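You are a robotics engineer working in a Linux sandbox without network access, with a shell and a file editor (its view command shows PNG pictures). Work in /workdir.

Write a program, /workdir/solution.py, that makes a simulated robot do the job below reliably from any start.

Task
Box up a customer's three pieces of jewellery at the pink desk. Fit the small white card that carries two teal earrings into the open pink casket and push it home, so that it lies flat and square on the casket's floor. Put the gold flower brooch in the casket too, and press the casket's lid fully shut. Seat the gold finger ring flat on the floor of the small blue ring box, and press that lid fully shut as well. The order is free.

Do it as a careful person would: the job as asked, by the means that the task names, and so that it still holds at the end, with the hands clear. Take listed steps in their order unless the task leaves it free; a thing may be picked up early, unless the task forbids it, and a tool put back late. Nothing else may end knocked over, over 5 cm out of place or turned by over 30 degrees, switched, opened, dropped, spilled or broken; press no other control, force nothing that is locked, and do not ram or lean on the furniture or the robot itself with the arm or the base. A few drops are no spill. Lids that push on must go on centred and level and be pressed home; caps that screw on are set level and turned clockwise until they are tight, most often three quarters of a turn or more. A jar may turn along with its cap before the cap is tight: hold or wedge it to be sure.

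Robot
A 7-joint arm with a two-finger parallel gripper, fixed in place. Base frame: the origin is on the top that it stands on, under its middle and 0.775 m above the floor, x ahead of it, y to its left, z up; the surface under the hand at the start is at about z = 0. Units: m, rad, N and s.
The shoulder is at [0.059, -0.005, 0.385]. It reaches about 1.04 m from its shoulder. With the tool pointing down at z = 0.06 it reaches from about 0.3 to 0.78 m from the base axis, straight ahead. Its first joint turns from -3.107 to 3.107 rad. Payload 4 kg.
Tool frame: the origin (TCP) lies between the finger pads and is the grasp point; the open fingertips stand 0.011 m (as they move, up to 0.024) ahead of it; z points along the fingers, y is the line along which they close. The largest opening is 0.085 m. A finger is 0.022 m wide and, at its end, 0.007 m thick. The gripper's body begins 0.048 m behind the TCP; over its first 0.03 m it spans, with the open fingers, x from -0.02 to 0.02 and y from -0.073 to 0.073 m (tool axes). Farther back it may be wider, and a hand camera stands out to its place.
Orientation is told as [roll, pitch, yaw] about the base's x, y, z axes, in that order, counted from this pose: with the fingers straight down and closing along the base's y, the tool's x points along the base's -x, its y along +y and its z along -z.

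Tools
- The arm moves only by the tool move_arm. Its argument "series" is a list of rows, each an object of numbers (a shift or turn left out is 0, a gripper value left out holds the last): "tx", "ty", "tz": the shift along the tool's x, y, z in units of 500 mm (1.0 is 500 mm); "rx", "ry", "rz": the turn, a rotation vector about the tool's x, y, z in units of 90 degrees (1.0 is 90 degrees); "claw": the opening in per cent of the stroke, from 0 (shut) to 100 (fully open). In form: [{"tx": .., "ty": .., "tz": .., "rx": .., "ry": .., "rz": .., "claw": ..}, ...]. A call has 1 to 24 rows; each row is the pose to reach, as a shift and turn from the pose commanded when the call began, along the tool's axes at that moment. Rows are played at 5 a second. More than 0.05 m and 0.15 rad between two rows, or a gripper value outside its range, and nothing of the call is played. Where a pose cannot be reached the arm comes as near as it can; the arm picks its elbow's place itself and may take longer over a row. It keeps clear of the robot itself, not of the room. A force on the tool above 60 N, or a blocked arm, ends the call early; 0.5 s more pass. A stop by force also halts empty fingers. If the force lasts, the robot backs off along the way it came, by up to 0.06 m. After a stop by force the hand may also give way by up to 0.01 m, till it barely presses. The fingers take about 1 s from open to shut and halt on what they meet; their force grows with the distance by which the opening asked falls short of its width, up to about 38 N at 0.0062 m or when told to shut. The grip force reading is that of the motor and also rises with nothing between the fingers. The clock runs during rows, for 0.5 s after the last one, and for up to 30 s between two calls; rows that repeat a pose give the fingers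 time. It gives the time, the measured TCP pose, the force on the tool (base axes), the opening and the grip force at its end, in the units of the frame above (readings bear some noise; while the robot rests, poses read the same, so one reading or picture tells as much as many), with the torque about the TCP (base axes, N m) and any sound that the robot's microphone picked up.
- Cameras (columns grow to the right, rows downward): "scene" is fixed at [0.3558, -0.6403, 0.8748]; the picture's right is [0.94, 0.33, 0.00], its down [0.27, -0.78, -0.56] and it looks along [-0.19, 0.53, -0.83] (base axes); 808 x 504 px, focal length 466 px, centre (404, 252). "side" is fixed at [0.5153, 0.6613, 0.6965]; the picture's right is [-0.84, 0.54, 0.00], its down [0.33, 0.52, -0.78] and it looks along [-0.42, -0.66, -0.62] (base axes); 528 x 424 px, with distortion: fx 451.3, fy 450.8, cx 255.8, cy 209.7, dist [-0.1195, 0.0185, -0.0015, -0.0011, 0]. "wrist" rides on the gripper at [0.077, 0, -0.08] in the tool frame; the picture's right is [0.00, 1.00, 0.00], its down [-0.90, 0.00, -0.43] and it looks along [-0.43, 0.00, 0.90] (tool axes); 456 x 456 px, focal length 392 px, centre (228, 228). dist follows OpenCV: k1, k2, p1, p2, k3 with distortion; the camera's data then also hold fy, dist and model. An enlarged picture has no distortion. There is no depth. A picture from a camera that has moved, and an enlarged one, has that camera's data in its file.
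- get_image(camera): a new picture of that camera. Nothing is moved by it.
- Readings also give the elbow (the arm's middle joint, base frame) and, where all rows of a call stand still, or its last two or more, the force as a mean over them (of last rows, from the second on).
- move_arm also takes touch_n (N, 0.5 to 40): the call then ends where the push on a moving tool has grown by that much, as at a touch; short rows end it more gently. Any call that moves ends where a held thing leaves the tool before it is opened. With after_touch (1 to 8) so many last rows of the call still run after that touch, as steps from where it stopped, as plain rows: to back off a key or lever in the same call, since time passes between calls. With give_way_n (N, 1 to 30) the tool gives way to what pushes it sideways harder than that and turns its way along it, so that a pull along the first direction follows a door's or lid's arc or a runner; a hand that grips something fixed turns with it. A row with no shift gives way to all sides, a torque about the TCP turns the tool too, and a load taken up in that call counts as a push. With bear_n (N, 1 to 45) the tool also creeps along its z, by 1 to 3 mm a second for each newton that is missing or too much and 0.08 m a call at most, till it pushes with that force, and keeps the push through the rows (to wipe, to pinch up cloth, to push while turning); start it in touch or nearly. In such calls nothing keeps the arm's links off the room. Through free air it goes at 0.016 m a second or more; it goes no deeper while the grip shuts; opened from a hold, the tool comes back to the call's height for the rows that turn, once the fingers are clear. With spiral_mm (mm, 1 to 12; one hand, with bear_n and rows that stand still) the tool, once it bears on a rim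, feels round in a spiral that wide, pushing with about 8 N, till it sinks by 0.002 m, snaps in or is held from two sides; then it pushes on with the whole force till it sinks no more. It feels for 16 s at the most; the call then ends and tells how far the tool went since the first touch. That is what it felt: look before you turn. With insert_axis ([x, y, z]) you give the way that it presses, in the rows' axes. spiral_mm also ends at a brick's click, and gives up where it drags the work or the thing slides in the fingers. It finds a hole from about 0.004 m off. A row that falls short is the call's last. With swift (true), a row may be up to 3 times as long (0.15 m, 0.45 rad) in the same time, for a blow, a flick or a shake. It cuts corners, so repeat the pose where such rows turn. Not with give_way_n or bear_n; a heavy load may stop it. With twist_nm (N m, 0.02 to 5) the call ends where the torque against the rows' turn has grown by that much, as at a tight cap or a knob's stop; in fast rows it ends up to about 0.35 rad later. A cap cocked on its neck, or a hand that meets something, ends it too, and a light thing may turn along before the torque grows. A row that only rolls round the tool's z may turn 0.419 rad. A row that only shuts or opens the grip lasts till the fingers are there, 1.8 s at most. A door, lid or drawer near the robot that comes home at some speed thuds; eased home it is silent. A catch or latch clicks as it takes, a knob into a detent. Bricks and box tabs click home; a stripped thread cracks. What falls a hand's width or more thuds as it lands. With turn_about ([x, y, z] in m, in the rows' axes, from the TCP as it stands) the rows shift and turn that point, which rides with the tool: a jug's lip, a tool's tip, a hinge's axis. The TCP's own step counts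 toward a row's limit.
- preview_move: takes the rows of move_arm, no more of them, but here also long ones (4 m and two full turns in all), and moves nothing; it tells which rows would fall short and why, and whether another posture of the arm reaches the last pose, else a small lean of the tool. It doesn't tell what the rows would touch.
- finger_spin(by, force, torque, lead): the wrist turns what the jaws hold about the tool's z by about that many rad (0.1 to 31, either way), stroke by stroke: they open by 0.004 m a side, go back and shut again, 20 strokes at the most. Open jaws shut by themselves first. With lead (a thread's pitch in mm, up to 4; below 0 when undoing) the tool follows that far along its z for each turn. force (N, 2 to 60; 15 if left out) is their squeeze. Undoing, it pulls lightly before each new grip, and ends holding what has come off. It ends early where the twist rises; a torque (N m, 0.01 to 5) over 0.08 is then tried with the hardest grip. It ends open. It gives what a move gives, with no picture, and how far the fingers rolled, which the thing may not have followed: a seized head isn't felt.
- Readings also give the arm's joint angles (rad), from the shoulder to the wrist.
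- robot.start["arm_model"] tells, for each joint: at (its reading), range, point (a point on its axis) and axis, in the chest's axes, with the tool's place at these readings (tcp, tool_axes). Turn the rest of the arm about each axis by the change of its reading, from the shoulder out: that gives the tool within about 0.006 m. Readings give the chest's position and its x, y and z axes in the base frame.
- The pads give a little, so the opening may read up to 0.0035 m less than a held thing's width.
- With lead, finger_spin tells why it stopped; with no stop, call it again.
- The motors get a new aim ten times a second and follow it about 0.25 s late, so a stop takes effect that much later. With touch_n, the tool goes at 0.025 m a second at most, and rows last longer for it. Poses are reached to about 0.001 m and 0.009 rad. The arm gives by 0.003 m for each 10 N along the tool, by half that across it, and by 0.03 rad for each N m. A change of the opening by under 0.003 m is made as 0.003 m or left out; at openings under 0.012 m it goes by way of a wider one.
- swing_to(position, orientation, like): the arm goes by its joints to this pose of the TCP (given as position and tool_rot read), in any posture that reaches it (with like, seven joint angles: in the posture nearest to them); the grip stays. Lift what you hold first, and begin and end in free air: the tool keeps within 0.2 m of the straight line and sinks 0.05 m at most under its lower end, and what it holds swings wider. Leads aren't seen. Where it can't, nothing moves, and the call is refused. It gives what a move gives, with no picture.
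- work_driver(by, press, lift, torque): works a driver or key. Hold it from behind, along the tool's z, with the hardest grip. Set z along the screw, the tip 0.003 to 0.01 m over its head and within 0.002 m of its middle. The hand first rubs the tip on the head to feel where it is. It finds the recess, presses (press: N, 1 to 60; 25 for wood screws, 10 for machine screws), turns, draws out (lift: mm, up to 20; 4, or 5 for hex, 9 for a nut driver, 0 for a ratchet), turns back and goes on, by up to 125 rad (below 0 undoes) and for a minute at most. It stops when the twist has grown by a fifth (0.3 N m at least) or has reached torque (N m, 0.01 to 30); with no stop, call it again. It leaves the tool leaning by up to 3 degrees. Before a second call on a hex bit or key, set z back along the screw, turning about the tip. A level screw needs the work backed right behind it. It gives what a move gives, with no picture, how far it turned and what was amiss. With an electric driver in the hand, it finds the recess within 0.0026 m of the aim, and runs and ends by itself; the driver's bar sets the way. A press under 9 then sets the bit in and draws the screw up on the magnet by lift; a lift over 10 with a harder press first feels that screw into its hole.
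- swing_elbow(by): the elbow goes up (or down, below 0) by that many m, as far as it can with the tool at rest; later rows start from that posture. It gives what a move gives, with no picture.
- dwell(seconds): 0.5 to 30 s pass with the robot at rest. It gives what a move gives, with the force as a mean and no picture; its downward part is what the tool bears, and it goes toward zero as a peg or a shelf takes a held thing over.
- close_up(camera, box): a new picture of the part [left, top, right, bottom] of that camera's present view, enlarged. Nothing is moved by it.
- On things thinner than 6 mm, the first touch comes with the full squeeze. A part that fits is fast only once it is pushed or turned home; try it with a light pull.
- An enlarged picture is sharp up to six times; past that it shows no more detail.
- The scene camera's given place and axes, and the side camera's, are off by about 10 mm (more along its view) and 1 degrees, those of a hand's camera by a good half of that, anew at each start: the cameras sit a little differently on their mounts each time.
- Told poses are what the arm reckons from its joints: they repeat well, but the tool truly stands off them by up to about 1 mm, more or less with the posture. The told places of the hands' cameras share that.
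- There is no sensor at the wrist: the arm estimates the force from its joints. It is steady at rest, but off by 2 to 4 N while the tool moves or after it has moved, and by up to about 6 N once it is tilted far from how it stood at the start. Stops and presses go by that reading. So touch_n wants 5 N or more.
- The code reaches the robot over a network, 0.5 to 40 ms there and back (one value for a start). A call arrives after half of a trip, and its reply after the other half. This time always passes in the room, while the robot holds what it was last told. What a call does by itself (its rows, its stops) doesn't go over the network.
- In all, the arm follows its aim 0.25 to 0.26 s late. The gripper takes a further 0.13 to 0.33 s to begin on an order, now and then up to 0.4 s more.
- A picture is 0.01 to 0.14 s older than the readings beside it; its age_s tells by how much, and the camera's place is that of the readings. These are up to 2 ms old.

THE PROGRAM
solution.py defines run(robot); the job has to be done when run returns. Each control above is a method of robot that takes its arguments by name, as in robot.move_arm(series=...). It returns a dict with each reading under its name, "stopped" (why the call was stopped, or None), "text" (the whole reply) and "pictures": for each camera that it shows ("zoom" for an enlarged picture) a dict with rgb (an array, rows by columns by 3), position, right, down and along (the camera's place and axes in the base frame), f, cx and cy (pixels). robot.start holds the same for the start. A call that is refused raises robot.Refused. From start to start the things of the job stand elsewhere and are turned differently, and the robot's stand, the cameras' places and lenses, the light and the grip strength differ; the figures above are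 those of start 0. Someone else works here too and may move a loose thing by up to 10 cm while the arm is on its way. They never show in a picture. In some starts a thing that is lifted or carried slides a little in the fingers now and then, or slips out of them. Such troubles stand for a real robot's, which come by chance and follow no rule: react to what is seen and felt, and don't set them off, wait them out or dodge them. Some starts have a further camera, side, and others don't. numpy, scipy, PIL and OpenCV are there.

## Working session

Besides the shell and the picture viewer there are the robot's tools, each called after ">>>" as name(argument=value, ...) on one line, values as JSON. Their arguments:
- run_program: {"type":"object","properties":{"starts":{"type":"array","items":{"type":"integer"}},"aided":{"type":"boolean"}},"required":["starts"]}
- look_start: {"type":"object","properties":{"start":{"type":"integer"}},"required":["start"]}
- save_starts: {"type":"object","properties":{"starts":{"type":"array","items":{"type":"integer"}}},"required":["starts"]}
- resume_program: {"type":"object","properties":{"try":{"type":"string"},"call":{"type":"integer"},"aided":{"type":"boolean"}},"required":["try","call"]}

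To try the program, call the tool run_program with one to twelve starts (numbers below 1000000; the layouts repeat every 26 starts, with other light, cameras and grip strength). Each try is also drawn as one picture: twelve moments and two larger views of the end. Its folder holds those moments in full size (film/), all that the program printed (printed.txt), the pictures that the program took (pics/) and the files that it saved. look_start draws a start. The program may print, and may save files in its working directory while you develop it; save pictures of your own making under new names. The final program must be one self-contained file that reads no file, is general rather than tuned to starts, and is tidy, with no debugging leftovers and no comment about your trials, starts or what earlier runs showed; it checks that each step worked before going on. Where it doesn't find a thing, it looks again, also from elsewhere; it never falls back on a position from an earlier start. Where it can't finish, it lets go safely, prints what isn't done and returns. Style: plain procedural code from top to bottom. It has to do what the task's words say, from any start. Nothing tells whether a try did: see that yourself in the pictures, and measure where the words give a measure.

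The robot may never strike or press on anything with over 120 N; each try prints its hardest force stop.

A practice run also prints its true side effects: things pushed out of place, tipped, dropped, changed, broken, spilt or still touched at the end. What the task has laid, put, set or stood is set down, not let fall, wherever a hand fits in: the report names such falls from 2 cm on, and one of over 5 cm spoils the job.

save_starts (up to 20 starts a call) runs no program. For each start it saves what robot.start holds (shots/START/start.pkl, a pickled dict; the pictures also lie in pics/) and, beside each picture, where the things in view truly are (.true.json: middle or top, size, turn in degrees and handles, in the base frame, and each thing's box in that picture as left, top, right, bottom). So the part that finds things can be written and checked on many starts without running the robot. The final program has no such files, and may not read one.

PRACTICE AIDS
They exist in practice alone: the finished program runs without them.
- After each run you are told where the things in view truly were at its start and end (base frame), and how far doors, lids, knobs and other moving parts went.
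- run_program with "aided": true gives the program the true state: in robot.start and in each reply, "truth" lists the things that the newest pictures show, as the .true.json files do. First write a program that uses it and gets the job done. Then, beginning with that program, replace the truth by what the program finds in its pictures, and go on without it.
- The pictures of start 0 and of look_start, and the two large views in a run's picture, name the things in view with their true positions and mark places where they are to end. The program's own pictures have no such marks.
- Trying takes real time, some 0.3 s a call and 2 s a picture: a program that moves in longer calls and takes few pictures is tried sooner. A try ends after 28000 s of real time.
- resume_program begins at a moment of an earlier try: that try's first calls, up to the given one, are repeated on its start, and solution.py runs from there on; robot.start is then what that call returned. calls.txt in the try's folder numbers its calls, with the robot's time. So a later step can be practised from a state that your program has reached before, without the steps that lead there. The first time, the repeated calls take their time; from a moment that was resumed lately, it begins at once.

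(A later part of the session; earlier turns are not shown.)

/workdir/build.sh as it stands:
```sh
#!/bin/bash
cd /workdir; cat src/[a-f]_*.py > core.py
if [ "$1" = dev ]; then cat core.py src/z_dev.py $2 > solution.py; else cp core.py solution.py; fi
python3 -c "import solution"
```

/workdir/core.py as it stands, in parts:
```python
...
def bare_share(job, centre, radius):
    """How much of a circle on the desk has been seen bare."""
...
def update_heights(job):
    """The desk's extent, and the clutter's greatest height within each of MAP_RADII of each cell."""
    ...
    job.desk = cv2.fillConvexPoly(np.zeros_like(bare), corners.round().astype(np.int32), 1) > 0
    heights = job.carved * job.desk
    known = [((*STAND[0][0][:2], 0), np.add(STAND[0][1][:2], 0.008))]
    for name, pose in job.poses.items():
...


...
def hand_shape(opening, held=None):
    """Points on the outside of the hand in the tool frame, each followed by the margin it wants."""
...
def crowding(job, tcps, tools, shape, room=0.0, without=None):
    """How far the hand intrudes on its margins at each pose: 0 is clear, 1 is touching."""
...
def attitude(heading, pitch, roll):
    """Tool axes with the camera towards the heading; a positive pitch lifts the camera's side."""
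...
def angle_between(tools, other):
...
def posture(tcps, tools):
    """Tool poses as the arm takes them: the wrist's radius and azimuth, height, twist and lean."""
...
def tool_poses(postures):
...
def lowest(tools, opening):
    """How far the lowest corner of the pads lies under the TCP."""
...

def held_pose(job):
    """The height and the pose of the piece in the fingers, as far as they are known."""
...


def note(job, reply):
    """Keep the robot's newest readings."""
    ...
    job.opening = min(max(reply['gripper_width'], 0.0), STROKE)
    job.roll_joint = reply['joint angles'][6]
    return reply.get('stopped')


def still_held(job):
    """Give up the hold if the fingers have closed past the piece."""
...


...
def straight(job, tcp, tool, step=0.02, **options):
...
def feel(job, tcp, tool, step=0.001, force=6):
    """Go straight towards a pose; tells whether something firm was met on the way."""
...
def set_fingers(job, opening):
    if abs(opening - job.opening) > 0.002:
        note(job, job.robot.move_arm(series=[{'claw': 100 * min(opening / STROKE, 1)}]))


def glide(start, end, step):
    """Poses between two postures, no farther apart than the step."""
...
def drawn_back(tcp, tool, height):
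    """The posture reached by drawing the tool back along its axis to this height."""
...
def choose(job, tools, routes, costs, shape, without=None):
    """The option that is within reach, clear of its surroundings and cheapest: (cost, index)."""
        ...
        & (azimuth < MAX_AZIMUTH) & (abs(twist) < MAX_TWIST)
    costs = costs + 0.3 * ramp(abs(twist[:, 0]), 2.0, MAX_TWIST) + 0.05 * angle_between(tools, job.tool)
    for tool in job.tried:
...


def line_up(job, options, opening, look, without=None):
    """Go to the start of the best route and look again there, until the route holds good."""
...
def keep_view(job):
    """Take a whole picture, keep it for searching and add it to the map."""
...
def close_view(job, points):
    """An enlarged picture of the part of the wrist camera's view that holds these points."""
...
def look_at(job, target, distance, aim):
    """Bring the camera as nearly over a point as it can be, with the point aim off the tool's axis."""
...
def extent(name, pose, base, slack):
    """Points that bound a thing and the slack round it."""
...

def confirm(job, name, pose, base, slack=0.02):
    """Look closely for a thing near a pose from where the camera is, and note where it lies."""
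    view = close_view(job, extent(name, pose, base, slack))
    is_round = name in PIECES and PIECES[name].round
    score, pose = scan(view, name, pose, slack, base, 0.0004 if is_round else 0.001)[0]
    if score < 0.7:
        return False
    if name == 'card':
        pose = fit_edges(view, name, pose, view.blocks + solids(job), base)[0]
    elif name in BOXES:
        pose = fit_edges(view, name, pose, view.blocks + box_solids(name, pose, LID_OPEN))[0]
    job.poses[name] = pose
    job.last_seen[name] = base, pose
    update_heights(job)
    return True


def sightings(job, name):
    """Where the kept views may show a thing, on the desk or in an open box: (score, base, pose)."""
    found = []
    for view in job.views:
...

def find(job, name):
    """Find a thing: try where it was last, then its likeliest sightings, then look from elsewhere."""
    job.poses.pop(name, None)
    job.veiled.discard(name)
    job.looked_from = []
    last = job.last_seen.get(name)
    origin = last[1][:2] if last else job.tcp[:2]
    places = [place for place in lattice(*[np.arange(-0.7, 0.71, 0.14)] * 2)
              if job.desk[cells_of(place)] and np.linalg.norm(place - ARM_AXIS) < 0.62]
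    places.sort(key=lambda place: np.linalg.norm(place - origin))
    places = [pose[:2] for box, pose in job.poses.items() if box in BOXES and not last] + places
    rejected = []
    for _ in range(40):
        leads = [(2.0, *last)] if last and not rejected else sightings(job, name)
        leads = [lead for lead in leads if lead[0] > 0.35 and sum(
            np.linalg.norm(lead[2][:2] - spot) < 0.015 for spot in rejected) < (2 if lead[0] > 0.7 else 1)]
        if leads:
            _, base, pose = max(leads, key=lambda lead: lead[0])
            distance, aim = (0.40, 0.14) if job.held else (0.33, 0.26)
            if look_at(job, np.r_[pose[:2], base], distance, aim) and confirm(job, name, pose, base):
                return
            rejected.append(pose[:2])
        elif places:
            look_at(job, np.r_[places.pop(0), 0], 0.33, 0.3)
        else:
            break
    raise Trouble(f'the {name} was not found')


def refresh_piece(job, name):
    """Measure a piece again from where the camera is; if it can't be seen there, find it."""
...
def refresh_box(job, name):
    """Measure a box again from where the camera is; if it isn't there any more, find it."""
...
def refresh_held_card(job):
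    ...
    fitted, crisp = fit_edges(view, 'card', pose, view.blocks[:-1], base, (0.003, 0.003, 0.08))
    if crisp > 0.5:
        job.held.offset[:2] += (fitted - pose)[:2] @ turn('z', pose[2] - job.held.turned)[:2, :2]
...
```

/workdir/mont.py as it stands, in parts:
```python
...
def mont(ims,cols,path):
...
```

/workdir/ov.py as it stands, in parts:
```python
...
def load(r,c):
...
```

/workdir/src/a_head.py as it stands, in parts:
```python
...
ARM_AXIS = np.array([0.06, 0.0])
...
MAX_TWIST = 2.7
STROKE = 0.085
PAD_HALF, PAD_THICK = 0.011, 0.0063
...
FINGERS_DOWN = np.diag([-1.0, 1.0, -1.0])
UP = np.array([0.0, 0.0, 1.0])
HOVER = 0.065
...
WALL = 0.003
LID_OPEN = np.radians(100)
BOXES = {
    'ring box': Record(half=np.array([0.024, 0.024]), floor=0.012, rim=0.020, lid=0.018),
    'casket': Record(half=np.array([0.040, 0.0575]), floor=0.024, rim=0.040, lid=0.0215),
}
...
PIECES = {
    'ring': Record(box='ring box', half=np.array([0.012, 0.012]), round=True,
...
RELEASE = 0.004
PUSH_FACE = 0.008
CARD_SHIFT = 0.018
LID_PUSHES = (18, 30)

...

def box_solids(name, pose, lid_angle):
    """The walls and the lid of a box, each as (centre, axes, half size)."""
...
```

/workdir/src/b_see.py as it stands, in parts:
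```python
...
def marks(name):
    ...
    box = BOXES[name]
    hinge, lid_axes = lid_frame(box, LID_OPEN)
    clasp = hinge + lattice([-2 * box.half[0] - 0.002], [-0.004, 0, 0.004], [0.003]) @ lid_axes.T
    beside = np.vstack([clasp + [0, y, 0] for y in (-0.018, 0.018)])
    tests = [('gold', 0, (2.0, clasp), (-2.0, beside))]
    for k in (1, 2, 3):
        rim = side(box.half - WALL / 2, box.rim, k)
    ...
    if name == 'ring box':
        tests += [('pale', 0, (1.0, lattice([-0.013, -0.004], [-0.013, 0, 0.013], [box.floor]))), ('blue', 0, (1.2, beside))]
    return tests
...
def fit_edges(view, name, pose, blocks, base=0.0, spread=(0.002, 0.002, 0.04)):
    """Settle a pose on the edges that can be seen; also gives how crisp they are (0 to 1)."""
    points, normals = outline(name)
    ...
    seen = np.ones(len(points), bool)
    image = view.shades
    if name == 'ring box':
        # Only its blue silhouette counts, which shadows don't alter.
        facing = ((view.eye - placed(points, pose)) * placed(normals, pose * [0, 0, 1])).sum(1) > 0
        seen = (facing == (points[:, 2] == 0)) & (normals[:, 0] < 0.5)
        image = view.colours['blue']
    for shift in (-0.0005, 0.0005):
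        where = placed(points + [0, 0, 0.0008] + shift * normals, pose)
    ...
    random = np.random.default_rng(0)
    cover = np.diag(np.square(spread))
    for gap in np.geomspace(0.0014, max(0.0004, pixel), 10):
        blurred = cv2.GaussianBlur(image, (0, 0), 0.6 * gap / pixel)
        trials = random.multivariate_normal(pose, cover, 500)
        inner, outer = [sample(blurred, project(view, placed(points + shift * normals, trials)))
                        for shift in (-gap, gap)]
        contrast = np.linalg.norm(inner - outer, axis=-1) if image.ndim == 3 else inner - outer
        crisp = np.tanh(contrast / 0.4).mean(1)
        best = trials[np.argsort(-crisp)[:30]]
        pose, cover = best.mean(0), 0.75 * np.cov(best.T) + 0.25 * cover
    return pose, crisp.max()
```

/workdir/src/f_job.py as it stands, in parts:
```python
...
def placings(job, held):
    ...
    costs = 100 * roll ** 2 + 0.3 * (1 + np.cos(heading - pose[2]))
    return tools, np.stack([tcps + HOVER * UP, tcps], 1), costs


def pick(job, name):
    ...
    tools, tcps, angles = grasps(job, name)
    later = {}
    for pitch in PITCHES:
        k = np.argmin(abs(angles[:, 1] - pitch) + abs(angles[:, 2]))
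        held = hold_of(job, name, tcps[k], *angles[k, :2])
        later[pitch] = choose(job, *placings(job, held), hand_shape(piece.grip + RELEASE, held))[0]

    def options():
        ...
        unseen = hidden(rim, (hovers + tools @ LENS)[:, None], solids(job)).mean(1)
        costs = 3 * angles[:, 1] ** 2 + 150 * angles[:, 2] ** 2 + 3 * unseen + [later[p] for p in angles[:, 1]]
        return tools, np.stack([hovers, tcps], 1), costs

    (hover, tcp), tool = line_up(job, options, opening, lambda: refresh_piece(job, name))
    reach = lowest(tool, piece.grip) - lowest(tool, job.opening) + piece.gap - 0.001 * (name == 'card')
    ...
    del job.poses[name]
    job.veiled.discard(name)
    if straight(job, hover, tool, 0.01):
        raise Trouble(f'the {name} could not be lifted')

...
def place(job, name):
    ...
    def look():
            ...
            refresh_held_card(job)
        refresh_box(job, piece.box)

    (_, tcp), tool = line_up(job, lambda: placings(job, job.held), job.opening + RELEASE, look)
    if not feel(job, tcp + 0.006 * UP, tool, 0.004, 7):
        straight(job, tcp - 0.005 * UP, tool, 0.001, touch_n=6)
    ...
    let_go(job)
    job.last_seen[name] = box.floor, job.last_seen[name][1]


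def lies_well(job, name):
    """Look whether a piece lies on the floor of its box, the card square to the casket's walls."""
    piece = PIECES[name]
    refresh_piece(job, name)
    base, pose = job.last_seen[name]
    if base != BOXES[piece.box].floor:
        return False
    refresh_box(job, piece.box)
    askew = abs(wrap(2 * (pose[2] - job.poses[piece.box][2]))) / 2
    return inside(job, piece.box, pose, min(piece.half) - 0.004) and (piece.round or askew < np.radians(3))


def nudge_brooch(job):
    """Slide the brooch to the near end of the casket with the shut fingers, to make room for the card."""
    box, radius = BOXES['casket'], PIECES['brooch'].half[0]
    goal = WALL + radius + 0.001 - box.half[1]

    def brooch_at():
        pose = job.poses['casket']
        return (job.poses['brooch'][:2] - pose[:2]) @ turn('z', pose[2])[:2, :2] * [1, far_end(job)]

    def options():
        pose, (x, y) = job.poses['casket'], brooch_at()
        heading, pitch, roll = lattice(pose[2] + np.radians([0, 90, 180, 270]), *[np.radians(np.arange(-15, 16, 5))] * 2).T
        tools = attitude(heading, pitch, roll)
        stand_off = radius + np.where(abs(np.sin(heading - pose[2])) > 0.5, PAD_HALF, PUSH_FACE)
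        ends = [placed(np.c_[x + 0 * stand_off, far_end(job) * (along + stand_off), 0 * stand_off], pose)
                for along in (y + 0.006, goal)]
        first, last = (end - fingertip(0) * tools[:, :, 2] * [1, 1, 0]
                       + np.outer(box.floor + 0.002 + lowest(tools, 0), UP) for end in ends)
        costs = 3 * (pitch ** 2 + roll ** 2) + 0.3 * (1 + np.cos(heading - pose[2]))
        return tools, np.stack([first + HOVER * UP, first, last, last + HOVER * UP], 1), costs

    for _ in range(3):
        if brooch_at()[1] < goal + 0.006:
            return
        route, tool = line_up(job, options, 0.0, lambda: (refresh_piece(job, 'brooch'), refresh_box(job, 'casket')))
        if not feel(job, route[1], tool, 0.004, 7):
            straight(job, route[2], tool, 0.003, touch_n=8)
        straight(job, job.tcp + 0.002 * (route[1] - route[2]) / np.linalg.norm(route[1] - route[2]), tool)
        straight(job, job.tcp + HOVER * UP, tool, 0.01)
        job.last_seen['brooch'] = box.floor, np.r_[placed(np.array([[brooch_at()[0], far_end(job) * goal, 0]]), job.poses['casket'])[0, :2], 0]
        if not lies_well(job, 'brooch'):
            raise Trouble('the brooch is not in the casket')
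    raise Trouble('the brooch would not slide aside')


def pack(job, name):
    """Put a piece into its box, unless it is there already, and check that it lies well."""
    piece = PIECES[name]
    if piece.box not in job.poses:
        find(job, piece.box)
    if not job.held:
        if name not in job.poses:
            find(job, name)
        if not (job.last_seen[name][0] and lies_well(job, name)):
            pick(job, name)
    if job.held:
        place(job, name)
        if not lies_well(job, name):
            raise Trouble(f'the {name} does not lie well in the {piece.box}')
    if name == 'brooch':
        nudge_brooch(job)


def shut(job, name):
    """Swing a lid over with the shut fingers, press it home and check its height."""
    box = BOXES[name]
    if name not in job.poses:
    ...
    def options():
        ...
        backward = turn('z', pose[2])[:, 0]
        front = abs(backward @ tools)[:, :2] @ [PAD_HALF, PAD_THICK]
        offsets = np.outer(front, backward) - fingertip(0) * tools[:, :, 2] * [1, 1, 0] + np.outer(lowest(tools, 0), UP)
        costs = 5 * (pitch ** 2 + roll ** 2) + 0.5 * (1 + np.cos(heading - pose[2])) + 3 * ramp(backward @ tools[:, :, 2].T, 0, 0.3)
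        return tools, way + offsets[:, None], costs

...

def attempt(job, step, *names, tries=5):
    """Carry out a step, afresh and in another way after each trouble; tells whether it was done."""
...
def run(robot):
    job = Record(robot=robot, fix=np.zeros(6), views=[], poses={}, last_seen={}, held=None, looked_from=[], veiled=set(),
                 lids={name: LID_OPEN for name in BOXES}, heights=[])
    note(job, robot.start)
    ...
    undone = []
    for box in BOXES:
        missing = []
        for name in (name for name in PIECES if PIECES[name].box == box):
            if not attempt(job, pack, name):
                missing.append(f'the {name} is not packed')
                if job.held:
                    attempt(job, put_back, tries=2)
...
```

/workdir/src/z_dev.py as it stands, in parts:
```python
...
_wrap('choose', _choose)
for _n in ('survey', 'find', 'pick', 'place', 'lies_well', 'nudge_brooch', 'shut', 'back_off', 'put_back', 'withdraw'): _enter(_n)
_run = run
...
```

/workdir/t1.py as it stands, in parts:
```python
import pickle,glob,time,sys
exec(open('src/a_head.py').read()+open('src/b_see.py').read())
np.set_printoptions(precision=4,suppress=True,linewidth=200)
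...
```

```bash
cd /workdir; cat > ed.py <<'EOF'
def sub(f,a,b):
    f='/workdir/src/'+f; s=open(f).read(); assert s.count(a)==1,(f,a,s.count(a)); open(f,'w').write(s.replace(a,b))
def func(f,name,new):
    import re
    f='/workdir/src/'+f; s=open(f).read()
    m=re.search(r'^def %s\(.*?(?=^def |^# ---|\Z)'%name,s,re.S|re.M); assert m,name
    open(f,'w').write(s[:m.start()]+(new.strip('\n')+'\n\n\n' if new else '')+s[m.end():])
EOF
python3 - <<'EOF'
from ed import *
# seeing
sub('b_see.py','''    image = view.shades
    if name == 'ring box':
        # Only its blue silhouette counts, which shadows don't alter.
        facing = ((view.eye - placed(points, pose)) * placed(normals, pose * [0, 0, 1])).sum(1) > 0
        seen = (facing == (points[:, 2] == 0)) & (normals[:, 0] < 0.5)
        image = view.colours['blue']
''','''    image = {'ring box': view.colours['blue'], 'card': view.colours['pale'], 'casket': view.shades}[name]
    if name == 'ring box':
        # Its silhouette is the foot of the walls that face the camera and the rim of the others.
        facing = ((view.eye - placed(points, pose)) * placed(normals, pose * [0, 0, 1])).sum(1) > 0
        seen = (facing == (points[:, 2] == 0)) & (normals[:, 0] < 0.5)
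''')
sub('b_see.py','''    hinge, lid_axes = lid_frame(box, LID_OPEN)
    clasp = hinge + lattice([-2 * box.half[0] - 0.002], [-0.004, 0, 0.004], [0.003]) @ lid_axes.T
    beside = np.vstack([clasp + [0, y, 0] for y in (-0.018, 0.018)])
    tests = [('gold', 0, (2.0, clasp), (-2.0, beside))]
''','''    hinge, lid_axes = lid_frame(box, LID_OPEN - np.linspace(0, 0.01 / box.half[0] / 2, 5))
    clasp = hinge + np.vstack([lid_axes @ [-2 * box.half[0] - 0.002, y, 0.003] for y in (-0.003, 0.003)])
    beside = np.vstack([clasp + [0, y, 0] for y in (-0.018, 0.018)])
    tests = [('gold', 0, (4.5, clasp), (-4.5, beside))]
''')
sub('b_see.py',"('blue', 0, (1.2, beside))]","('blue', 0, (1.6, beside))]")
# map
sub('c_map.py','''    heights = job.carved * job.desk
''','''    # What has not been seen counts as empty only off the desk's edge by the arm, and as taller far away.
    steps = CELL * np.arange(MAP_SIZE) - MAP_HALF
    distance = np.hypot(steps[:, None] - ARM_AXIS[0], steps - ARM_AXIS[1])
    heights = (job.carved * (job.desk | (distance > 0.42)) * np.where(distance > 0.55, 1.5, 1)).astype(np.float32)
''')
# moving
sub('d_move.py',"    job.roll_joint = reply['joint angles'][6]\n","    job.joints = np.array(reply['joint angles'], float)\n")
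func('d_move.py','play','''
def command(job, control, **arguments):
    """Give the robot one order; gives the reason if it was stopped on the way."""
    try:
        stopped = note(job, getattr(job.robot, control)(**arguments))
    except job.robot.Refused as refusal:
        raise Trouble(f'{control} was refused: {refusal}')
    if stopped and job.held:
        note(job, job.robot.dwell(seconds=0.6))
    if job.held and job.opening < PIECES[job.held.name].grip - 0.008:
        name = job.held.name
        job.last_seen[name] = 0.0, held_pose(job)[1]
        job.held = None
        raise Trouble(f'the {name} slipped out of the fingers')
    return stopped


def play(job, tcps, tools, **options):
    """Move through these poses; gives the reason if the move was stopped on the way."""
    for first in range(0, len(tcps), 24):
        shifts = (tcps[first:first + 24] - job.tcp) @ job.tool / 0.5
        turns = Rotation.from_matrix(job.tool.T @ tools[first:first + 24]).as_rotvec() / (np.pi / 2)
        rows = [dict(zip(('tx', 'ty', 'tz', 'rx', 'ry', 'rz'), row)) for row in np.c_[shifts, turns].tolist()]
        stopped = command(job, 'move_arm', series=rows, **options)
        if stopped:
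            return stopped
    return None
''')
func('d_move.py','still_held','')
sub('d_move.py',"note(job, job.robot.move_arm(series=[{'claw': 100 * min(opening / STROKE, 1)}]))","command(job, 'move_arm', series=[{'claw': 100 * min(opening / STROKE, 1)}])")
func('d_move.py','travel','''
def cross(job, tcp, tool):
    """Go up, across and down to a pose; a piece is carried as low as the way allows."""
    start, end = posture(job.tcp, job.tool), posture(tcp, tool)
    low = min(job.tcp[2], tcp[2])
    if not job.held:
        low = min(0.22, low + 0.8 * max(np.linalg.norm(tcp - job.tcp) + 0.1 * abs(end[3] - start[3]) - 0.02, 0))
    shape = hand_shape(job.opening, job.held)
    ways = []
    for height in np.arange(low, max(low, 1.5 * MAP_TOP) + 0.03, 0.015):
        rise, fall = drawn_back(job.tcp, job.tool, height), drawn_back(tcp, tool, height)
        crowded = crowding(job, *glide(rise, fall, 0.015), shape, room=0.01).max()
        ways.append((crowded + 2 * height, [rise, fall, end]))
        if crowded == 0:
            break
    for goal in min(ways, key=lambda option: option[0])[1]:
        here = posture(job.tcp, job.tool)
        if abs(goal - here)[:3].max() > 0.004 or abs(goal - here).max() > 0.02:
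            sinking = goal[2] < min(here[2] - 0.004, 0.2)
            stopped = play(job, *glide(here, goal, 0.016 if sinking else 0.028 if job.held else 0.036))
            if stopped:
                raise Trouble(f'the arm was stopped: {stopped}')
        if abs(job.joints[2]) > 0.9:
            command(job, 'swing_elbow', by=0.3)
        if np.linalg.norm(tool_poses(goal[None])[0] - job.tcp) > 0.03:
            raise Trouble('the arm fell short of its way')


def unwind(job):
    """In the free air by the arm, raise the elbow and turn the wrist back if it has flipped over."""
    here = posture(job.tcp, job.tool)
    cross(job, *(values[0] for values in tool_poses(np.array([[0.26, here[1], 0.23, here[3], 0, 0]]))))
    command(job, 'swing_elbow', by=0.3)
    if abs(job.joints[4]) > np.pi / 2:
        like = wrap(job.joints * [1, 1, 1, 1, 1, -1, 1] + [0, 0, 0, 0, np.pi, 0, np.pi])
        orientation = Rotation.from_matrix(job.tool @ FINGERS_DOWN).as_euler('xyz')
        command(job, 'swing_to', position=job.tcp.tolist(), orientation=orientation.tolist(), like=like.tolist())


def travel(job, tcp, tool):
    """Go to a pose, first unwinding the arm if its last joint would run out of range on the way."""
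    twist = posture(tcp, tool)[3] - posture(job.tcp, job.tool)[3]
    if abs(job.joints[6] + twist) > 3.0 and abs(twist) > 0.3:
        unwind(job)
    cross(job, tcp, tool)
    for _ in range(3):
        off = np.linalg.norm(tcp - job.tcp) + 0.1 * angle_between(tool, job.tool)
        if off < 0.0025 or straight(job, tcp, tool):
            break
    if off > 0.005:
        unwind(job)
        raise Trouble('the arm could not reach its pose')
''')
sub('d_move.py',"costs = costs + 0.3 * ramp(abs(twist[:, 0]), 2.0, MAX_TWIST) + 0.05 * angle_between(tools, job.tool)",
 "costs = costs + 0.3 * ramp(abs(twist[:, 0]), 2.0, MAX_TWIST) + 0.05 * abs(twist[:, 0] - posture(job.tcp, job.tool)[3])")
# finding
func('e_find.py','confirm','''
def confirm(job, name, pose, base, slack=0.02):
    """Look closely for a thing near a pose from where the camera is, and note where it lies."""
    view = close_view(job, extent(name, pose, base, slack))
    cell = 0.0004 if name in PIECES and PIECES[name].round else 0.001
    score, pose = scan(view, name, pose, slack, base, cell)[0]
    if name in PIECES and floor_under(job, pose) != base:
        base = floor_under(job, pose)
        score, pose = scan(view, name, pose, slack / 2, base, cell)[0]
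    if score < 0.65:
        return False
    if name == 'card':
        pose = fit_edges(view, name, pose, view.blocks + solids(job), base)[0]
    elif name in BOXES:
        pose = fit_edges(view, name, pose, view.blocks + box_solids(name, pose, LID_OPEN))[0]
    job.poses[name] = pose
    job.last_seen[name] = base, pose
    update_heights(job)
    return True
''')
func('e_find.py','inside','')
sub('a_head.py','''def box_solids(''','''def relative(pose, frame):
    """The place of a pose in the frame of another."""
    return (pose[:2] - frame[:2]) @ turn('z', frame[2])[:2, :2]


def inside(job, box, pose, margin=0.0):
    return (abs(relative(pose, job.poses[box])) < BOXES[box].half - WALL - margin).all()


def open_boxes(job):
    return [box for box in BOXES if box in job.poses and job.lids[box] > 0]


def floor_under(job, pose):
    """The height of what a piece at this pose lies on: the floor of a box, or the desk."""
    return max([BOXES[box].floor for box in open_boxes(job) if inside(job, box, pose)], default=0.0)


def box_solids(''')
sub('e_find.py','''            for box in BOXES:
                if name in PIECES and box in job.poses and job.lids[box] > 0:
                    score, pose = scan(view, name, job.poses[box], max(BOXES[box].half), BOXES[box].floor)[0]
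                    if inside(job, box, pose):
                        view.peaks[name].append((score + 0.2, BOXES[box].floor, pose))
''','''            for box in open_boxes(job) if name in PIECES else []:
                score, pose = scan(view, name, job.poses[box], max(BOXES[box].half), BOXES[box].floor)[0]
                if inside(job, box, pose):
                    view.peaks[name].append((score + 0.2, BOXES[box].floor, pose))
''')
func('e_find.py','find','''
def find(job, name):
    """Find a thing: try where it was last, then its likeliest sightings, then look from elsewhere."""
    job.poses.pop(name, None)
    job.veiled.discard(name)
    job.looked_from = []
    last = job.last_seen.get(name)
    origin = last[1][:2] if last else job.tcp[:2]
    places = [place for place in lattice(*[np.arange(-0.72, 0.73, 0.12)] * 2)
              if np.linalg.norm(place - ARM_AXIS) < 0.52 and bare_share(job, place, 0.05) > 0.3]
    places.sort(key=lambda place: np.linalg.norm(place - origin))
    places = [job.poses[box][:2] for box in open_boxes(job) if not last] + places
    rejected = []
    for _ in range(30):
        leads = [(2.0, *last)] if last and not rejected else sightings(job, name)
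        leads = [lead for lead in leads if lead[0] > 0.35 and sum(
            np.linalg.norm(lead[2][:2] - spot) < 0.015 for spot in rejected) < (2 if lead[0] > 0.7 else 1)]
        if leads:
            _, base, pose = max(leads, key=lambda lead: lead[0])
            distance, aim = (0.36, 0.16) if job.held else (0.33, 0.26)
            if look_at(job, np.r_[pose[:2], base], distance, aim) and confirm(job, name, pose, base):
                return
            rejected.append(pose[:2])
        elif places:
            look_at(job, np.r_[places.pop(0), 0], 0.36, 0.3)
        else:
            break
    raise Trouble(f'the {name} was not found')
''')
func('e_find.py','refresh_piece','''
def refresh(job, name):
    """Measure a thing again from where the camera is; if it can't be seen there, find it.

    A thing that then turns out not to have moved is only veiled from here, and keeps its pose.
    """
    base, pose = job.last_seen[name]
    seen = confirm(job, name, pose, base) if name in PIECES else follow_box(job, name)
    if not seen and name not in job.veiled:
        keep_view(job)
        find(job, name)
        if np.linalg.norm(job.poses[name][:2] - pose[:2]) < 0.005:
            job.veiled.add(name)
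''')
func('e_find.py','refresh_box','')
sub('e_find.py','def refresh(job','''def follow_box(job, name):
    """Settle a box's pose on its edges as the camera sees them now; tells whether they were there."""
    pose = job.poses[name]
    view = close_view(job, placed(outline(name)[0] * [1.3, 1.3, 1], pose))
    fitted, crisp = fit_edges(view, name, pose, view.blocks + solids(job))
    if crisp < 0.45 or np.linalg.norm(fitted[:2] - pose[:2]) > 0.006:
        return False
    job.poses[name] = fitted
    job.last_seen[name] = 0.0, fitted
    return True


def refresh(job''')
sub('e_find.py','if crisp > 0.5:','if crisp > 0.6:')
s=open('src/f_job.py').read().replace('refresh_piece(','refresh(').replace('refresh_box(','refresh('); open('src/f_job.py','w').write(s)
# job
sub('f_job.py','''    return tools, np.stack([tcps + HOVER * UP, tcps], 1), costs
''','''    looks = tcps + HOVER * UP - HOVER * np.tan(max(held.pitch - 0.1, 0)) * np.c_[np.cos(heading), np.sin(heading), 0 * roll]
    return tools, np.stack([looks, tcps + HOVER * UP, tcps], 1), costs
''')
sub('f_job.py','''    later = {}
    for pitch in PITCHES:
        k = np.argmin(abs(angles[:, 1] - pitch) + abs(angles[:, 2]))
        held = hold_of(job, name, tcps[k], *angles[k, :2])
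        later[pitch] = choose(job, *placings(job, held), hand_shape(piece.grip + RELEASE, held))[0]
''','''    twists = posture(tcps, tools)[:, 3]
    later = np.full(len(tools), np.inf)
    for pitch in PITCHES:
        k = np.argmin(abs(angles[:, 1] - pitch) + abs(angles[:, 2]))
        held = hold_of(job, name, tcps[k], *angles[k, :2])
        ways = placings(job, held)
        cost, best = choose(job, *ways, hand_shape(piece.grip + RELEASE, held))
        if best is not None:
            roll = abs(twists - posture(ways[1][best, -1], ways[0][best])[3])
            later = np.where(angles[:, 1] == pitch, cost + 0.12 * roll, later)
''')
sub('f_job.py',"+ 3 * unseen + [later[p] for p in angles[:, 1]]","+ 3 * unseen + later")
sub('f_job.py',"    job.veiled.discard(name)\n    if straight","    job.veiled.discard(name)\n    job.laid.discard(name)\n    if straight")
sub('f_job.py','''    (_, tcp), tool = line_up(job, lambda: placings(job, job.held), job.opening + RELEASE, look)
''','''    (_, hover, tcp), tool = line_up(job, lambda: placings(job, job.held), job.opening + RELEASE, look)
    if np.linalg.norm(hover - job.tcp) > 0.003:
        straight(job, hover, tool)
''')
sub('f_job.py','''    job.last_seen[name] = box.floor, job.last_seen[name][1]
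''','''    job.last_seen[name] = box.floor, job.last_seen[name][1]
    job.laid.add(name)
''')
func('f_job.py','lies_well','''
def lies_well(job, name):
    """Look whether a piece lies on the floor of its box; the card must be square and off the brooch."""
    piece = PIECES[name]
    refresh(job, name)
    base, pose = job.last_seen[name]
    if base != BOXES[piece.box].floor:
        return False
    refresh(job, piece.box)
    if name == 'card':
        askew = abs(wrap(2 * (pose[2] - job.poses[piece.box][2]))) / 2
        apart = np.linalg.norm(np.maximum(abs(relative(job.poses.get('brooch', pose + 1), pose)) - piece.half, 0))
        if askew > np.radians(3) or apart < PIECES['brooch'].half[0] - 0.002:
            return False
    return inside(job, piece.box, pose, min(piece.half) - 0.004)


def shove(job, name, stroke, look, beyond=0.0):
    """Lower the shut fingers to a box's floor and push along the stroke, which is in the box's frame."""
    def options():
        pose = job.poses[name]
        ends = placed(np.c_[stroke(), [0, 0]], pose)
        way = (ends[1] - ends[0]) / np.linalg.norm(ends[1] - ends[0])
        heading, pitch, roll = lattice(pose[2] + np.radians([0, 90, 180, 270]), *[np.radians(np.arange(-15, 16, 5))] * 2).T
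        tools = attitude(heading, pitch, roll)
        first, last = ends[:, None] + shut_fingers(tools, way) + (BOXES[name].floor + 0.002) * UP
        costs = 3 * (pitch ** 2 + roll ** 2) + 0.3 * (1 + np.cos(heading - pose[2]))
        return tools, np.stack([first + HOVER * UP, first, last, last + HOVER * UP], 1), costs

    (_, first, last, _), tool = line_up(job, options, 0.0, look)
    way = (last - first) / np.linalg.norm(last - first)
    if not feel(job, first, tool, 0.004, 7):
        feel(job, last + beyond * way, tool, 0.003, 8)
        straight(job, job.tcp - 0.003 * way, tool)
    straight(job, job.tcp + HOVER * UP, tool, 0.01)
''')
func('f_job.py','nudge_brooch','''
def nudge_brooch(job):
    """Slide the brooch to the near end of the casket, to make room for the card."""
    box, radius = BOXES['casket'], PIECES['brooch'].half[0]
    goal = WALL + radius + 0.0015 - box.half[1]

    def brooch_at():
        return relative(job.poses['brooch'], job.poses['casket']) * [1, far_end(job)]

    def stroke():
        x, y = brooch_at()
        return np.array([[x, y + radius + 0.007], [x, goal + radius]]) * [1, far_end(job)]

    for _ in range(3):
        if brooch_at()[1] < goal + 0.005:
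            return
        shove(job, 'casket', stroke, lambda: (refresh(job, 'brooch'), refresh(job, 'casket')))
        expected = placed(np.array([[brooch_at()[0], far_end(job) * goal, 0]]), job.poses['casket'])[0]
        job.last_seen['brooch'] = box.floor, expected
        if not lies_well(job, 'brooch'):
            raise Trouble('the brooch is not in the casket')
    raise Trouble('the brooch would not slide aside')


def free_ring(job):
    """If the ring lies close behind the lid of its box, slide the empty box a little away from it."""
    x, y = relative(job.poses['ring'], job.poses['ring box'])
    inner = BOXES['ring box'].half[0] - WALL
    if inner < x < 0.075 and abs(y) < 0.055 and not job.box_slid:
        shove(job, 'ring box', lambda: [[-PAD_HALF, 0], [-inner, 0]], lambda: refresh(job, 'ring box'), BOX_SLIDE)
        job.box_slid = True
        pose = job.poses['ring box']
        job.last_seen['ring box'] = 0.0, np.r_[placed(np.array([[-BOX_SLIDE, 0, 0]]), pose)[0, :2], pose[2]]
        find(job, 'ring box')
        find(job, 'ring')
''')
func('f_job.py','pack','''
def pack(job, name):
    """Put a piece into its box, unless it lies well there already, and check the outcome."""
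    piece = PIECES[name]
    if piece.box not in job.poses or len(job.tried) > 1:
        find(job, piece.box)
    if not job.held:
        if name not in job.poses:
            find(job, name)
        if name == 'ring':
            free_ring(job)
        may_stay = job.last_seen[name][0] and (name != 'card' or name in job.laid)
        if not (may_stay and lies_well(job, name)):
            pick(job, name)
    if job.held:
        place(job, name)
        if not lies_well(job, name):
            raise Trouble(f'the {name} does not lie well in the {piece.box}')
    if name == 'brooch':
        nudge_brooch(job)
''')
sub('f_job.py','''        front = abs(backward @ tools)[:, :2] @ [PAD_HALF, PAD_THICK]
        offsets = np.outer(front, backward) - fingertip(0) * tools[:, :, 2] * [1, 1, 0] + np.outer(lowest(tools, 0), UP)
''','')
sub('f_job.py','way + offsets[:, None], costs','way + shut_fingers(tools, -backward)[:, None], costs')
sub('d_move.py','def held_pose(','''def shut_fingers(tools, way):
    """Where the TCP is from the lower front edge of the shut fingers as they push this level way."""
    front = abs(way @ tools)[:, :2] @ [PAD_HALF, PAD_THICK]
    return np.outer(lowest(tools, 0), UP) - np.outer(front, way) - fingertip(0) * tools[:, :, 2] * [1, 1, 0]


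def held_pose(''')
sub('f_job.py',"looked_from=[], veiled=set(),\n                 lids","looked_from=[],\n                 veiled=set(), laid=set(), box_slid=False, lids")
sub('f_job.py',"def attempt(job, step, *names, tries=5):","def attempt(job, step, *names, tries=8):")
sub('a_head.py',"PUSH_FACE = 0.008\nCARD_SHIFT = 0.018\n","CARD_SHIFT = 0.019\nBOX_SLIDE = 0.033\n")
sub('z_dev.py',"'nudge_brooch', ","'nudge_brooch', 'shove', 'unwind', ")
EOF
./build.sh dev; python3 -m pyflakes core.py 2>/dev/null; python3 plan.py 2 5 10 14 23; cat > ef.py <<'EOF'
# offline: redo confirm-like scans and card fits on logged close views
from ov import *
import re,sys
for d in sys.argv[1:]:
    L=open('runs/'+d+'/log.txt').read().splitlines(); out={}
    for i,l in enumerate(L):
        m=re.match(r' *(\d+) +[\d.]+ +(edges|scan) (card|casket|ring box) (crisp|score) ([\d.]+)',l)
        if not m: continue
        c,k,name,old=int(m[1]),m[2],m[3],float(m[5]); v,view,tr=load(d,c)
        if name not in tr: continue
        if k=='scan' and name!='card':
            s,p=scan(view,name,tr[name],0.02,0,0.001)[0]; out.setdefault(name,[]).append('%.2f>%.2f'%(old,s))
        if k=='edges' and name=='card':
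            job=Record(poses=v['poses'],lids=v['lids'],tcp=v['tcp'],tool=v['tool'],held=v['held'] and Record(**v['held']))
            if job.held: b,p=held_pose(job); f,cr=fit_edges(view,name,p,view.blocks[:-1],b,(0.003,0.003,0.08))
            else: f,cr=fit_edges(view,name,tr[name],view.blocks+solids(job),v['last_seen'].get('card',[0])[0])
            e=f-tr[name]; out.setdefault(name,[]).append('%s%.2f(%.1f,%.1f,%.1f)'%('H'*bool(job.held),cr,e[0]*1e3,e[1]*1e3,np.degrees(wrap(e[2]))))
    for k,o in out.items(): print(d,k,*o[:9])
EOF
python3 ef.py 010_start2 010_start5 010_start19
```

```text
 2 | r  4.9 cr 0.38 h 260 p 25 tw -66 | b  0.6 cr 0.00 h  20 p-20 tw  14 | c  0.3 cr 0.00 h -69 p  0 tw -14
 5 | r 13.6 cr 1.93 h -40 p 10 tw -10 | b  0.3 cr 0.00 h -10 p-10 tw -33 | c  0.4 cr 0.00 h -45 p  0 tw  11
10 | r  2.1 cr 0.00 h -80 p 10 tw -38 | b  0.2 cr 0.00 h -60 p  5 tw-103 | c  0.2 cr 0.00 h 235 p  0 tw -80
14 | r  2.1 cr 0.00 h 240 p 10 tw -58 | b  1.4 cr 0.00 h  50 p-35 tw  20 | c  0.2 cr 0.00 h 214 p  0 tw -85
23 | r  2.8 cr 0.00 h 170 p 20 tw 123 | b  8.6 cr 1.16 h  60 p-35 tw -38 | c  0.4 cr 0.00 h  27 p  0 tw -15
010_start2 ring box 1.28>1.27 1.29>1.24 1.29>1.25 1.29>1.26
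010_start2 casket 1.47>1.46
010_start2 card 0.97(-3.3,-0.8,0.3) 0.66(-1.3,0.5,0.3) 0.97(-0.3,-0.3,-0.1) 0.55(-2.0,0.4,-0.3) H0.58(-1.9,-1.9,-1.5) 0.90(-0.2,-0.1,-0.6) 0.92(-0.1,-0.2,-0.7) 0.91(-1.8,-1.3,-0.5) H0.89(-1.4,-0.4,0.5)
010_start5 ring box 1.28>1.26 0.42>1.24 0.33>1.26 0.31>1.03 0.22>0.00 0.07>0.32 0.47>1.29 0.04>0.00 0.04>0.00
010_start5 casket 1.50>1.49
010_start5 card 0.97(-0.9,-0.5,0.1) 0.96(-1.5,0.2,0.0) H0.89(-0.5,-0.3,-0.4) 0.95(-0.4,-0.7,-0.5)
010_start19 ring box 1.24>1.29
010_start19 casket 1.55>1.51
010_start19 card 0.96(-1.6,-1.1,0.2) 0.94(-0.3,-0.4,0.1) 0.96(-1.6,-0.7,-0.4) 0.91(-1.6,-0.4,-0.5) H0.67(-0.1,0.3,-0.2) 0.91(0.2,0.3,-0.4)
```

```bash
cd /workdir; python3 - <<'EOF'
from ed import *
sub('c_map.py','''    distance = np.hypot(steps[:, None] - ARM_AXIS[0], steps - ARM_AXIS[1])
    heights = (job.carved * (job.desk | (distance > 0.42)) * np.where(distance > 0.55, 1.5, 1)).astype(np.float32)
''','''    far = np.hypot(steps[:, None] - ARM_AXIS[0], steps - ARM_AXIS[1]) > 0.55
    heights = np.where(far, 1.5 * job.carved, job.desk * job.carved)
''')
sub('b_see.py','''    cover = np.diag(np.square(spread))
''','''    guess, cover = np.r_[pose, 1.0], np.diag(np.square([*spread, 0.015]))
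''')
sub('b_see.py','''        trials = random.multivariate_normal(pose, cover, 500)
        inner, outer = [sample(blurred, project(view, placed(points + shift * normals, trials)))
''','''        trials = random.multivariate_normal(guess, cover, 600)
        sized = points * np.c_[trials[:, 3], trials[:, 3], np.ones(len(trials))][:, None]
        inner, outer = [sample(blurred, project(view, placed(sized + shift * normals, trials[:, :3])))
''')
sub('b_see.py','''        best = trials[np.argsort(-crisp)[:30]]
        pose, cover = best.mean(0), 0.75 * np.cov(best.T) + 0.25 * cover
    return pose, crisp.max()''','''        best = trials[np.argsort(20 * (trials[:, 3] - 1) ** 2 - crisp)[:30]]
        guess, cover = best.mean(0), 0.75 * np.cov(best.T) + 0.25 * cover
    return guess[:3], crisp.max()''')
sub('b_see.py','''"""Settle a pose on the edges that can be seen; also gives how crisp they are (0 to 1)."""''','''"""Settle a pose on the edges that can be seen, with some play in size; also gives their crispness (0 to 1)."""''')
s=open('ef.py').read()
s=s.replace("        if k=='scan' and name!='card':","""        if k=='edges' and name!='card' and name in v['poses']:
            job=Record(poses=v['poses'],lids=v['lids']); f,cr=fit_edges(view,name,v['poses'][name],view.blocks+solids(job)); e=f-tr[name]
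            out.setdefault(name,[]).append('%.2f>%.2f(%.1f,%.1f,%.1f)'%(old,cr,e[0]*1e3,e[1]*1e3,np.degrees(wrap(e[2]))))
        if 0:""")
open('ef.py','w').write(s)
EOF
./build.sh dev; python3 ef.py 010_start2 010_start14 | cut -c1-260
```

```text
010_start2 card 0.97(-3.3,-0.8,0.3) 0.72(-1.3,0.6,0.4) 0.97(-0.3,-0.3,-0.1) 0.60(-1.8,0.6,0.1) H0.56(-3.4,-3.1,-2.1) 0.95(-0.2,-0.1,-0.6) 0.95(-0.1,-0.2,-0.7) 0.95(-1.8,-1.3,-0.4) H0.93(-1.4,-0.4,0.5)
010_start2 ring box 0.00>0.00(-2.4,-0.3,-0.1) 0.00>0.00(-2.5,0.4,-0.1) 0.00>0.00(-2.6,0.3,-0.1) 0.89>0.98(-1.8,-0.6,-0.1)
010_start2 casket 0.66>0.68(-0.6,-0.5,-0.2) 0.61>0.66(-0.8,-0.6,-0.3) 0.67>0.76(0.0,-0.9,-0.1) 0.60>0.67(-0.4,-0.7,-0.2) 0.68>0.72(-0.4,-0.9,-0.0) 0.57>0.68(-0.4,-0.9,-0.1) 0.57>0.68(-0.5,-0.9,0.0) 0.75>0.80(-1.8,-1.5,-0.2) 0.70>0.76(-1.7,-1.4,-0.2)
010_start14 card 0.98(0.3,0.5,0.0) 0.96(-0.4,-1.0,0.0) H0.90(-0.7,0.2,-0.4) 0.96(0.0,-0.6,0.2)
010_start14 ring box 0.81>0.98(1.0,-0.9,-0.1) 0.85>0.98(0.4,-0.1,-0.1) 0.88>0.98(-0.6,0.5,-0.4)
010_start14 casket 0.53>0.65(-1.3,-0.6,-0.1) 0.54>0.63(-1.1,-0.8,-0.2) 0.53>0.63(-1.3,-0.8,-0.1) 0.54>0.64(-1.0,-0.8,-0.1) 0.45>0.67(-0.6,-1.0,-0.1) 0.45>0.69(-0.8,-1.0,-0.1) 0.46>0.67(-1.0,-1.1,-0.1) 0.49>0.68(-0.9,-0.8,-0.1) 0.45>0.66(-0.2,-0.6,-0.1)
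```

```bash
cd /workdir; cat > t6.py <<'EOF'
from ov import *
v,view,tr=load('010_start2',242)
job=Record(poses=v['poses'],lids=v['lids'],tcp=v['tcp'],tool=v['tool'],held=Record(**v['held']))
b,p=held_pose(job); print(b,(p-tr['card'])*[1e3,1e3,57.3],[t for t in v['truth'] if 'earring card' in t['name']])
f,cr=fit_edges(view,'card',p,view.blocks[:-1],b,(0.003,0.003,0.08))
im=cv2.resize(view.rgb.astype(np.uint8),None,fx=2,fy=2); im2=cv2.resize((np.dstack([view.colours['pale']]*3)*255).astype(np.uint8),None,fx=2,fy=2)
for q,col in ((p,(255,255,0)),(f,(255,0,0)),(tr['card'],(0,255,0))):
    for u in project(view,placed(outline('card')[0]+[0,0,b],q)): cv2.circle(im,tuple(((u+.5)*2).astype(int).tolist()),2,col,-1)
mont([im[350:760,230:700],im2[350:760,230:700]],2,'v/a.png')
EOF
python3 t6.py
```

```text
0.08861029610351784 [ 4.11026584e-01  1.96695156e-01 -3.60645419e+02] [{'name': 'drop earring card', 'centre': [0.296, -0.111, 0.09], 'size': [0.05, 0.065, 0.009], 'yaw': -45.0, 'tilt': 4, 'foot_top_z': [0.082, 0.097]}]
```

View /workdir/v/a.png

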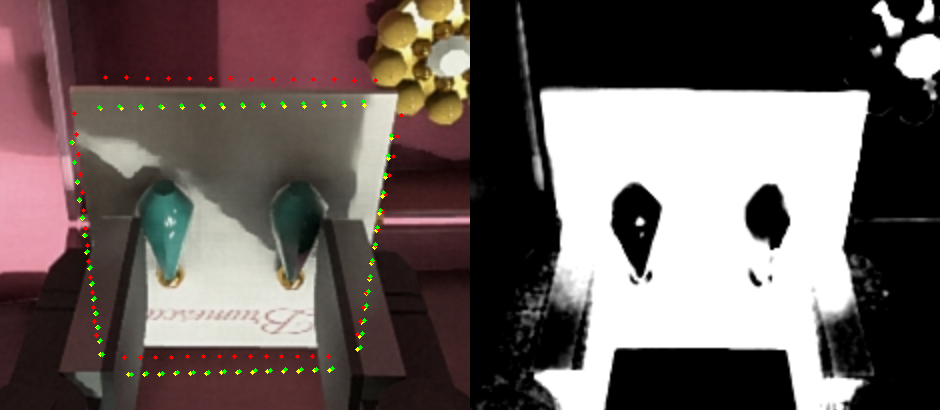

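```bash
cd /workdir; python3 - <<'EOF'
from ed import *
sub('e_find.py','if crisp > 0.6:','if crisp > 0.75:')
sub('e_find.py','if crisp < 0.45 or','if crisp < 0.5 or')
sub('d_move.py',"        job.held = None\n        raise","        job.held = job.chosen = None\n        raise")
sub('f_job.py','''    if piece.box not in job.poses or len(job.tried) > 1:
''','''    if job.held and len(job.tried) > 1:
        put_back(job)
    if piece.box not in job.poses or job.tried:
''')
EOF
./build.sh dev
```

```text
(no output)
```

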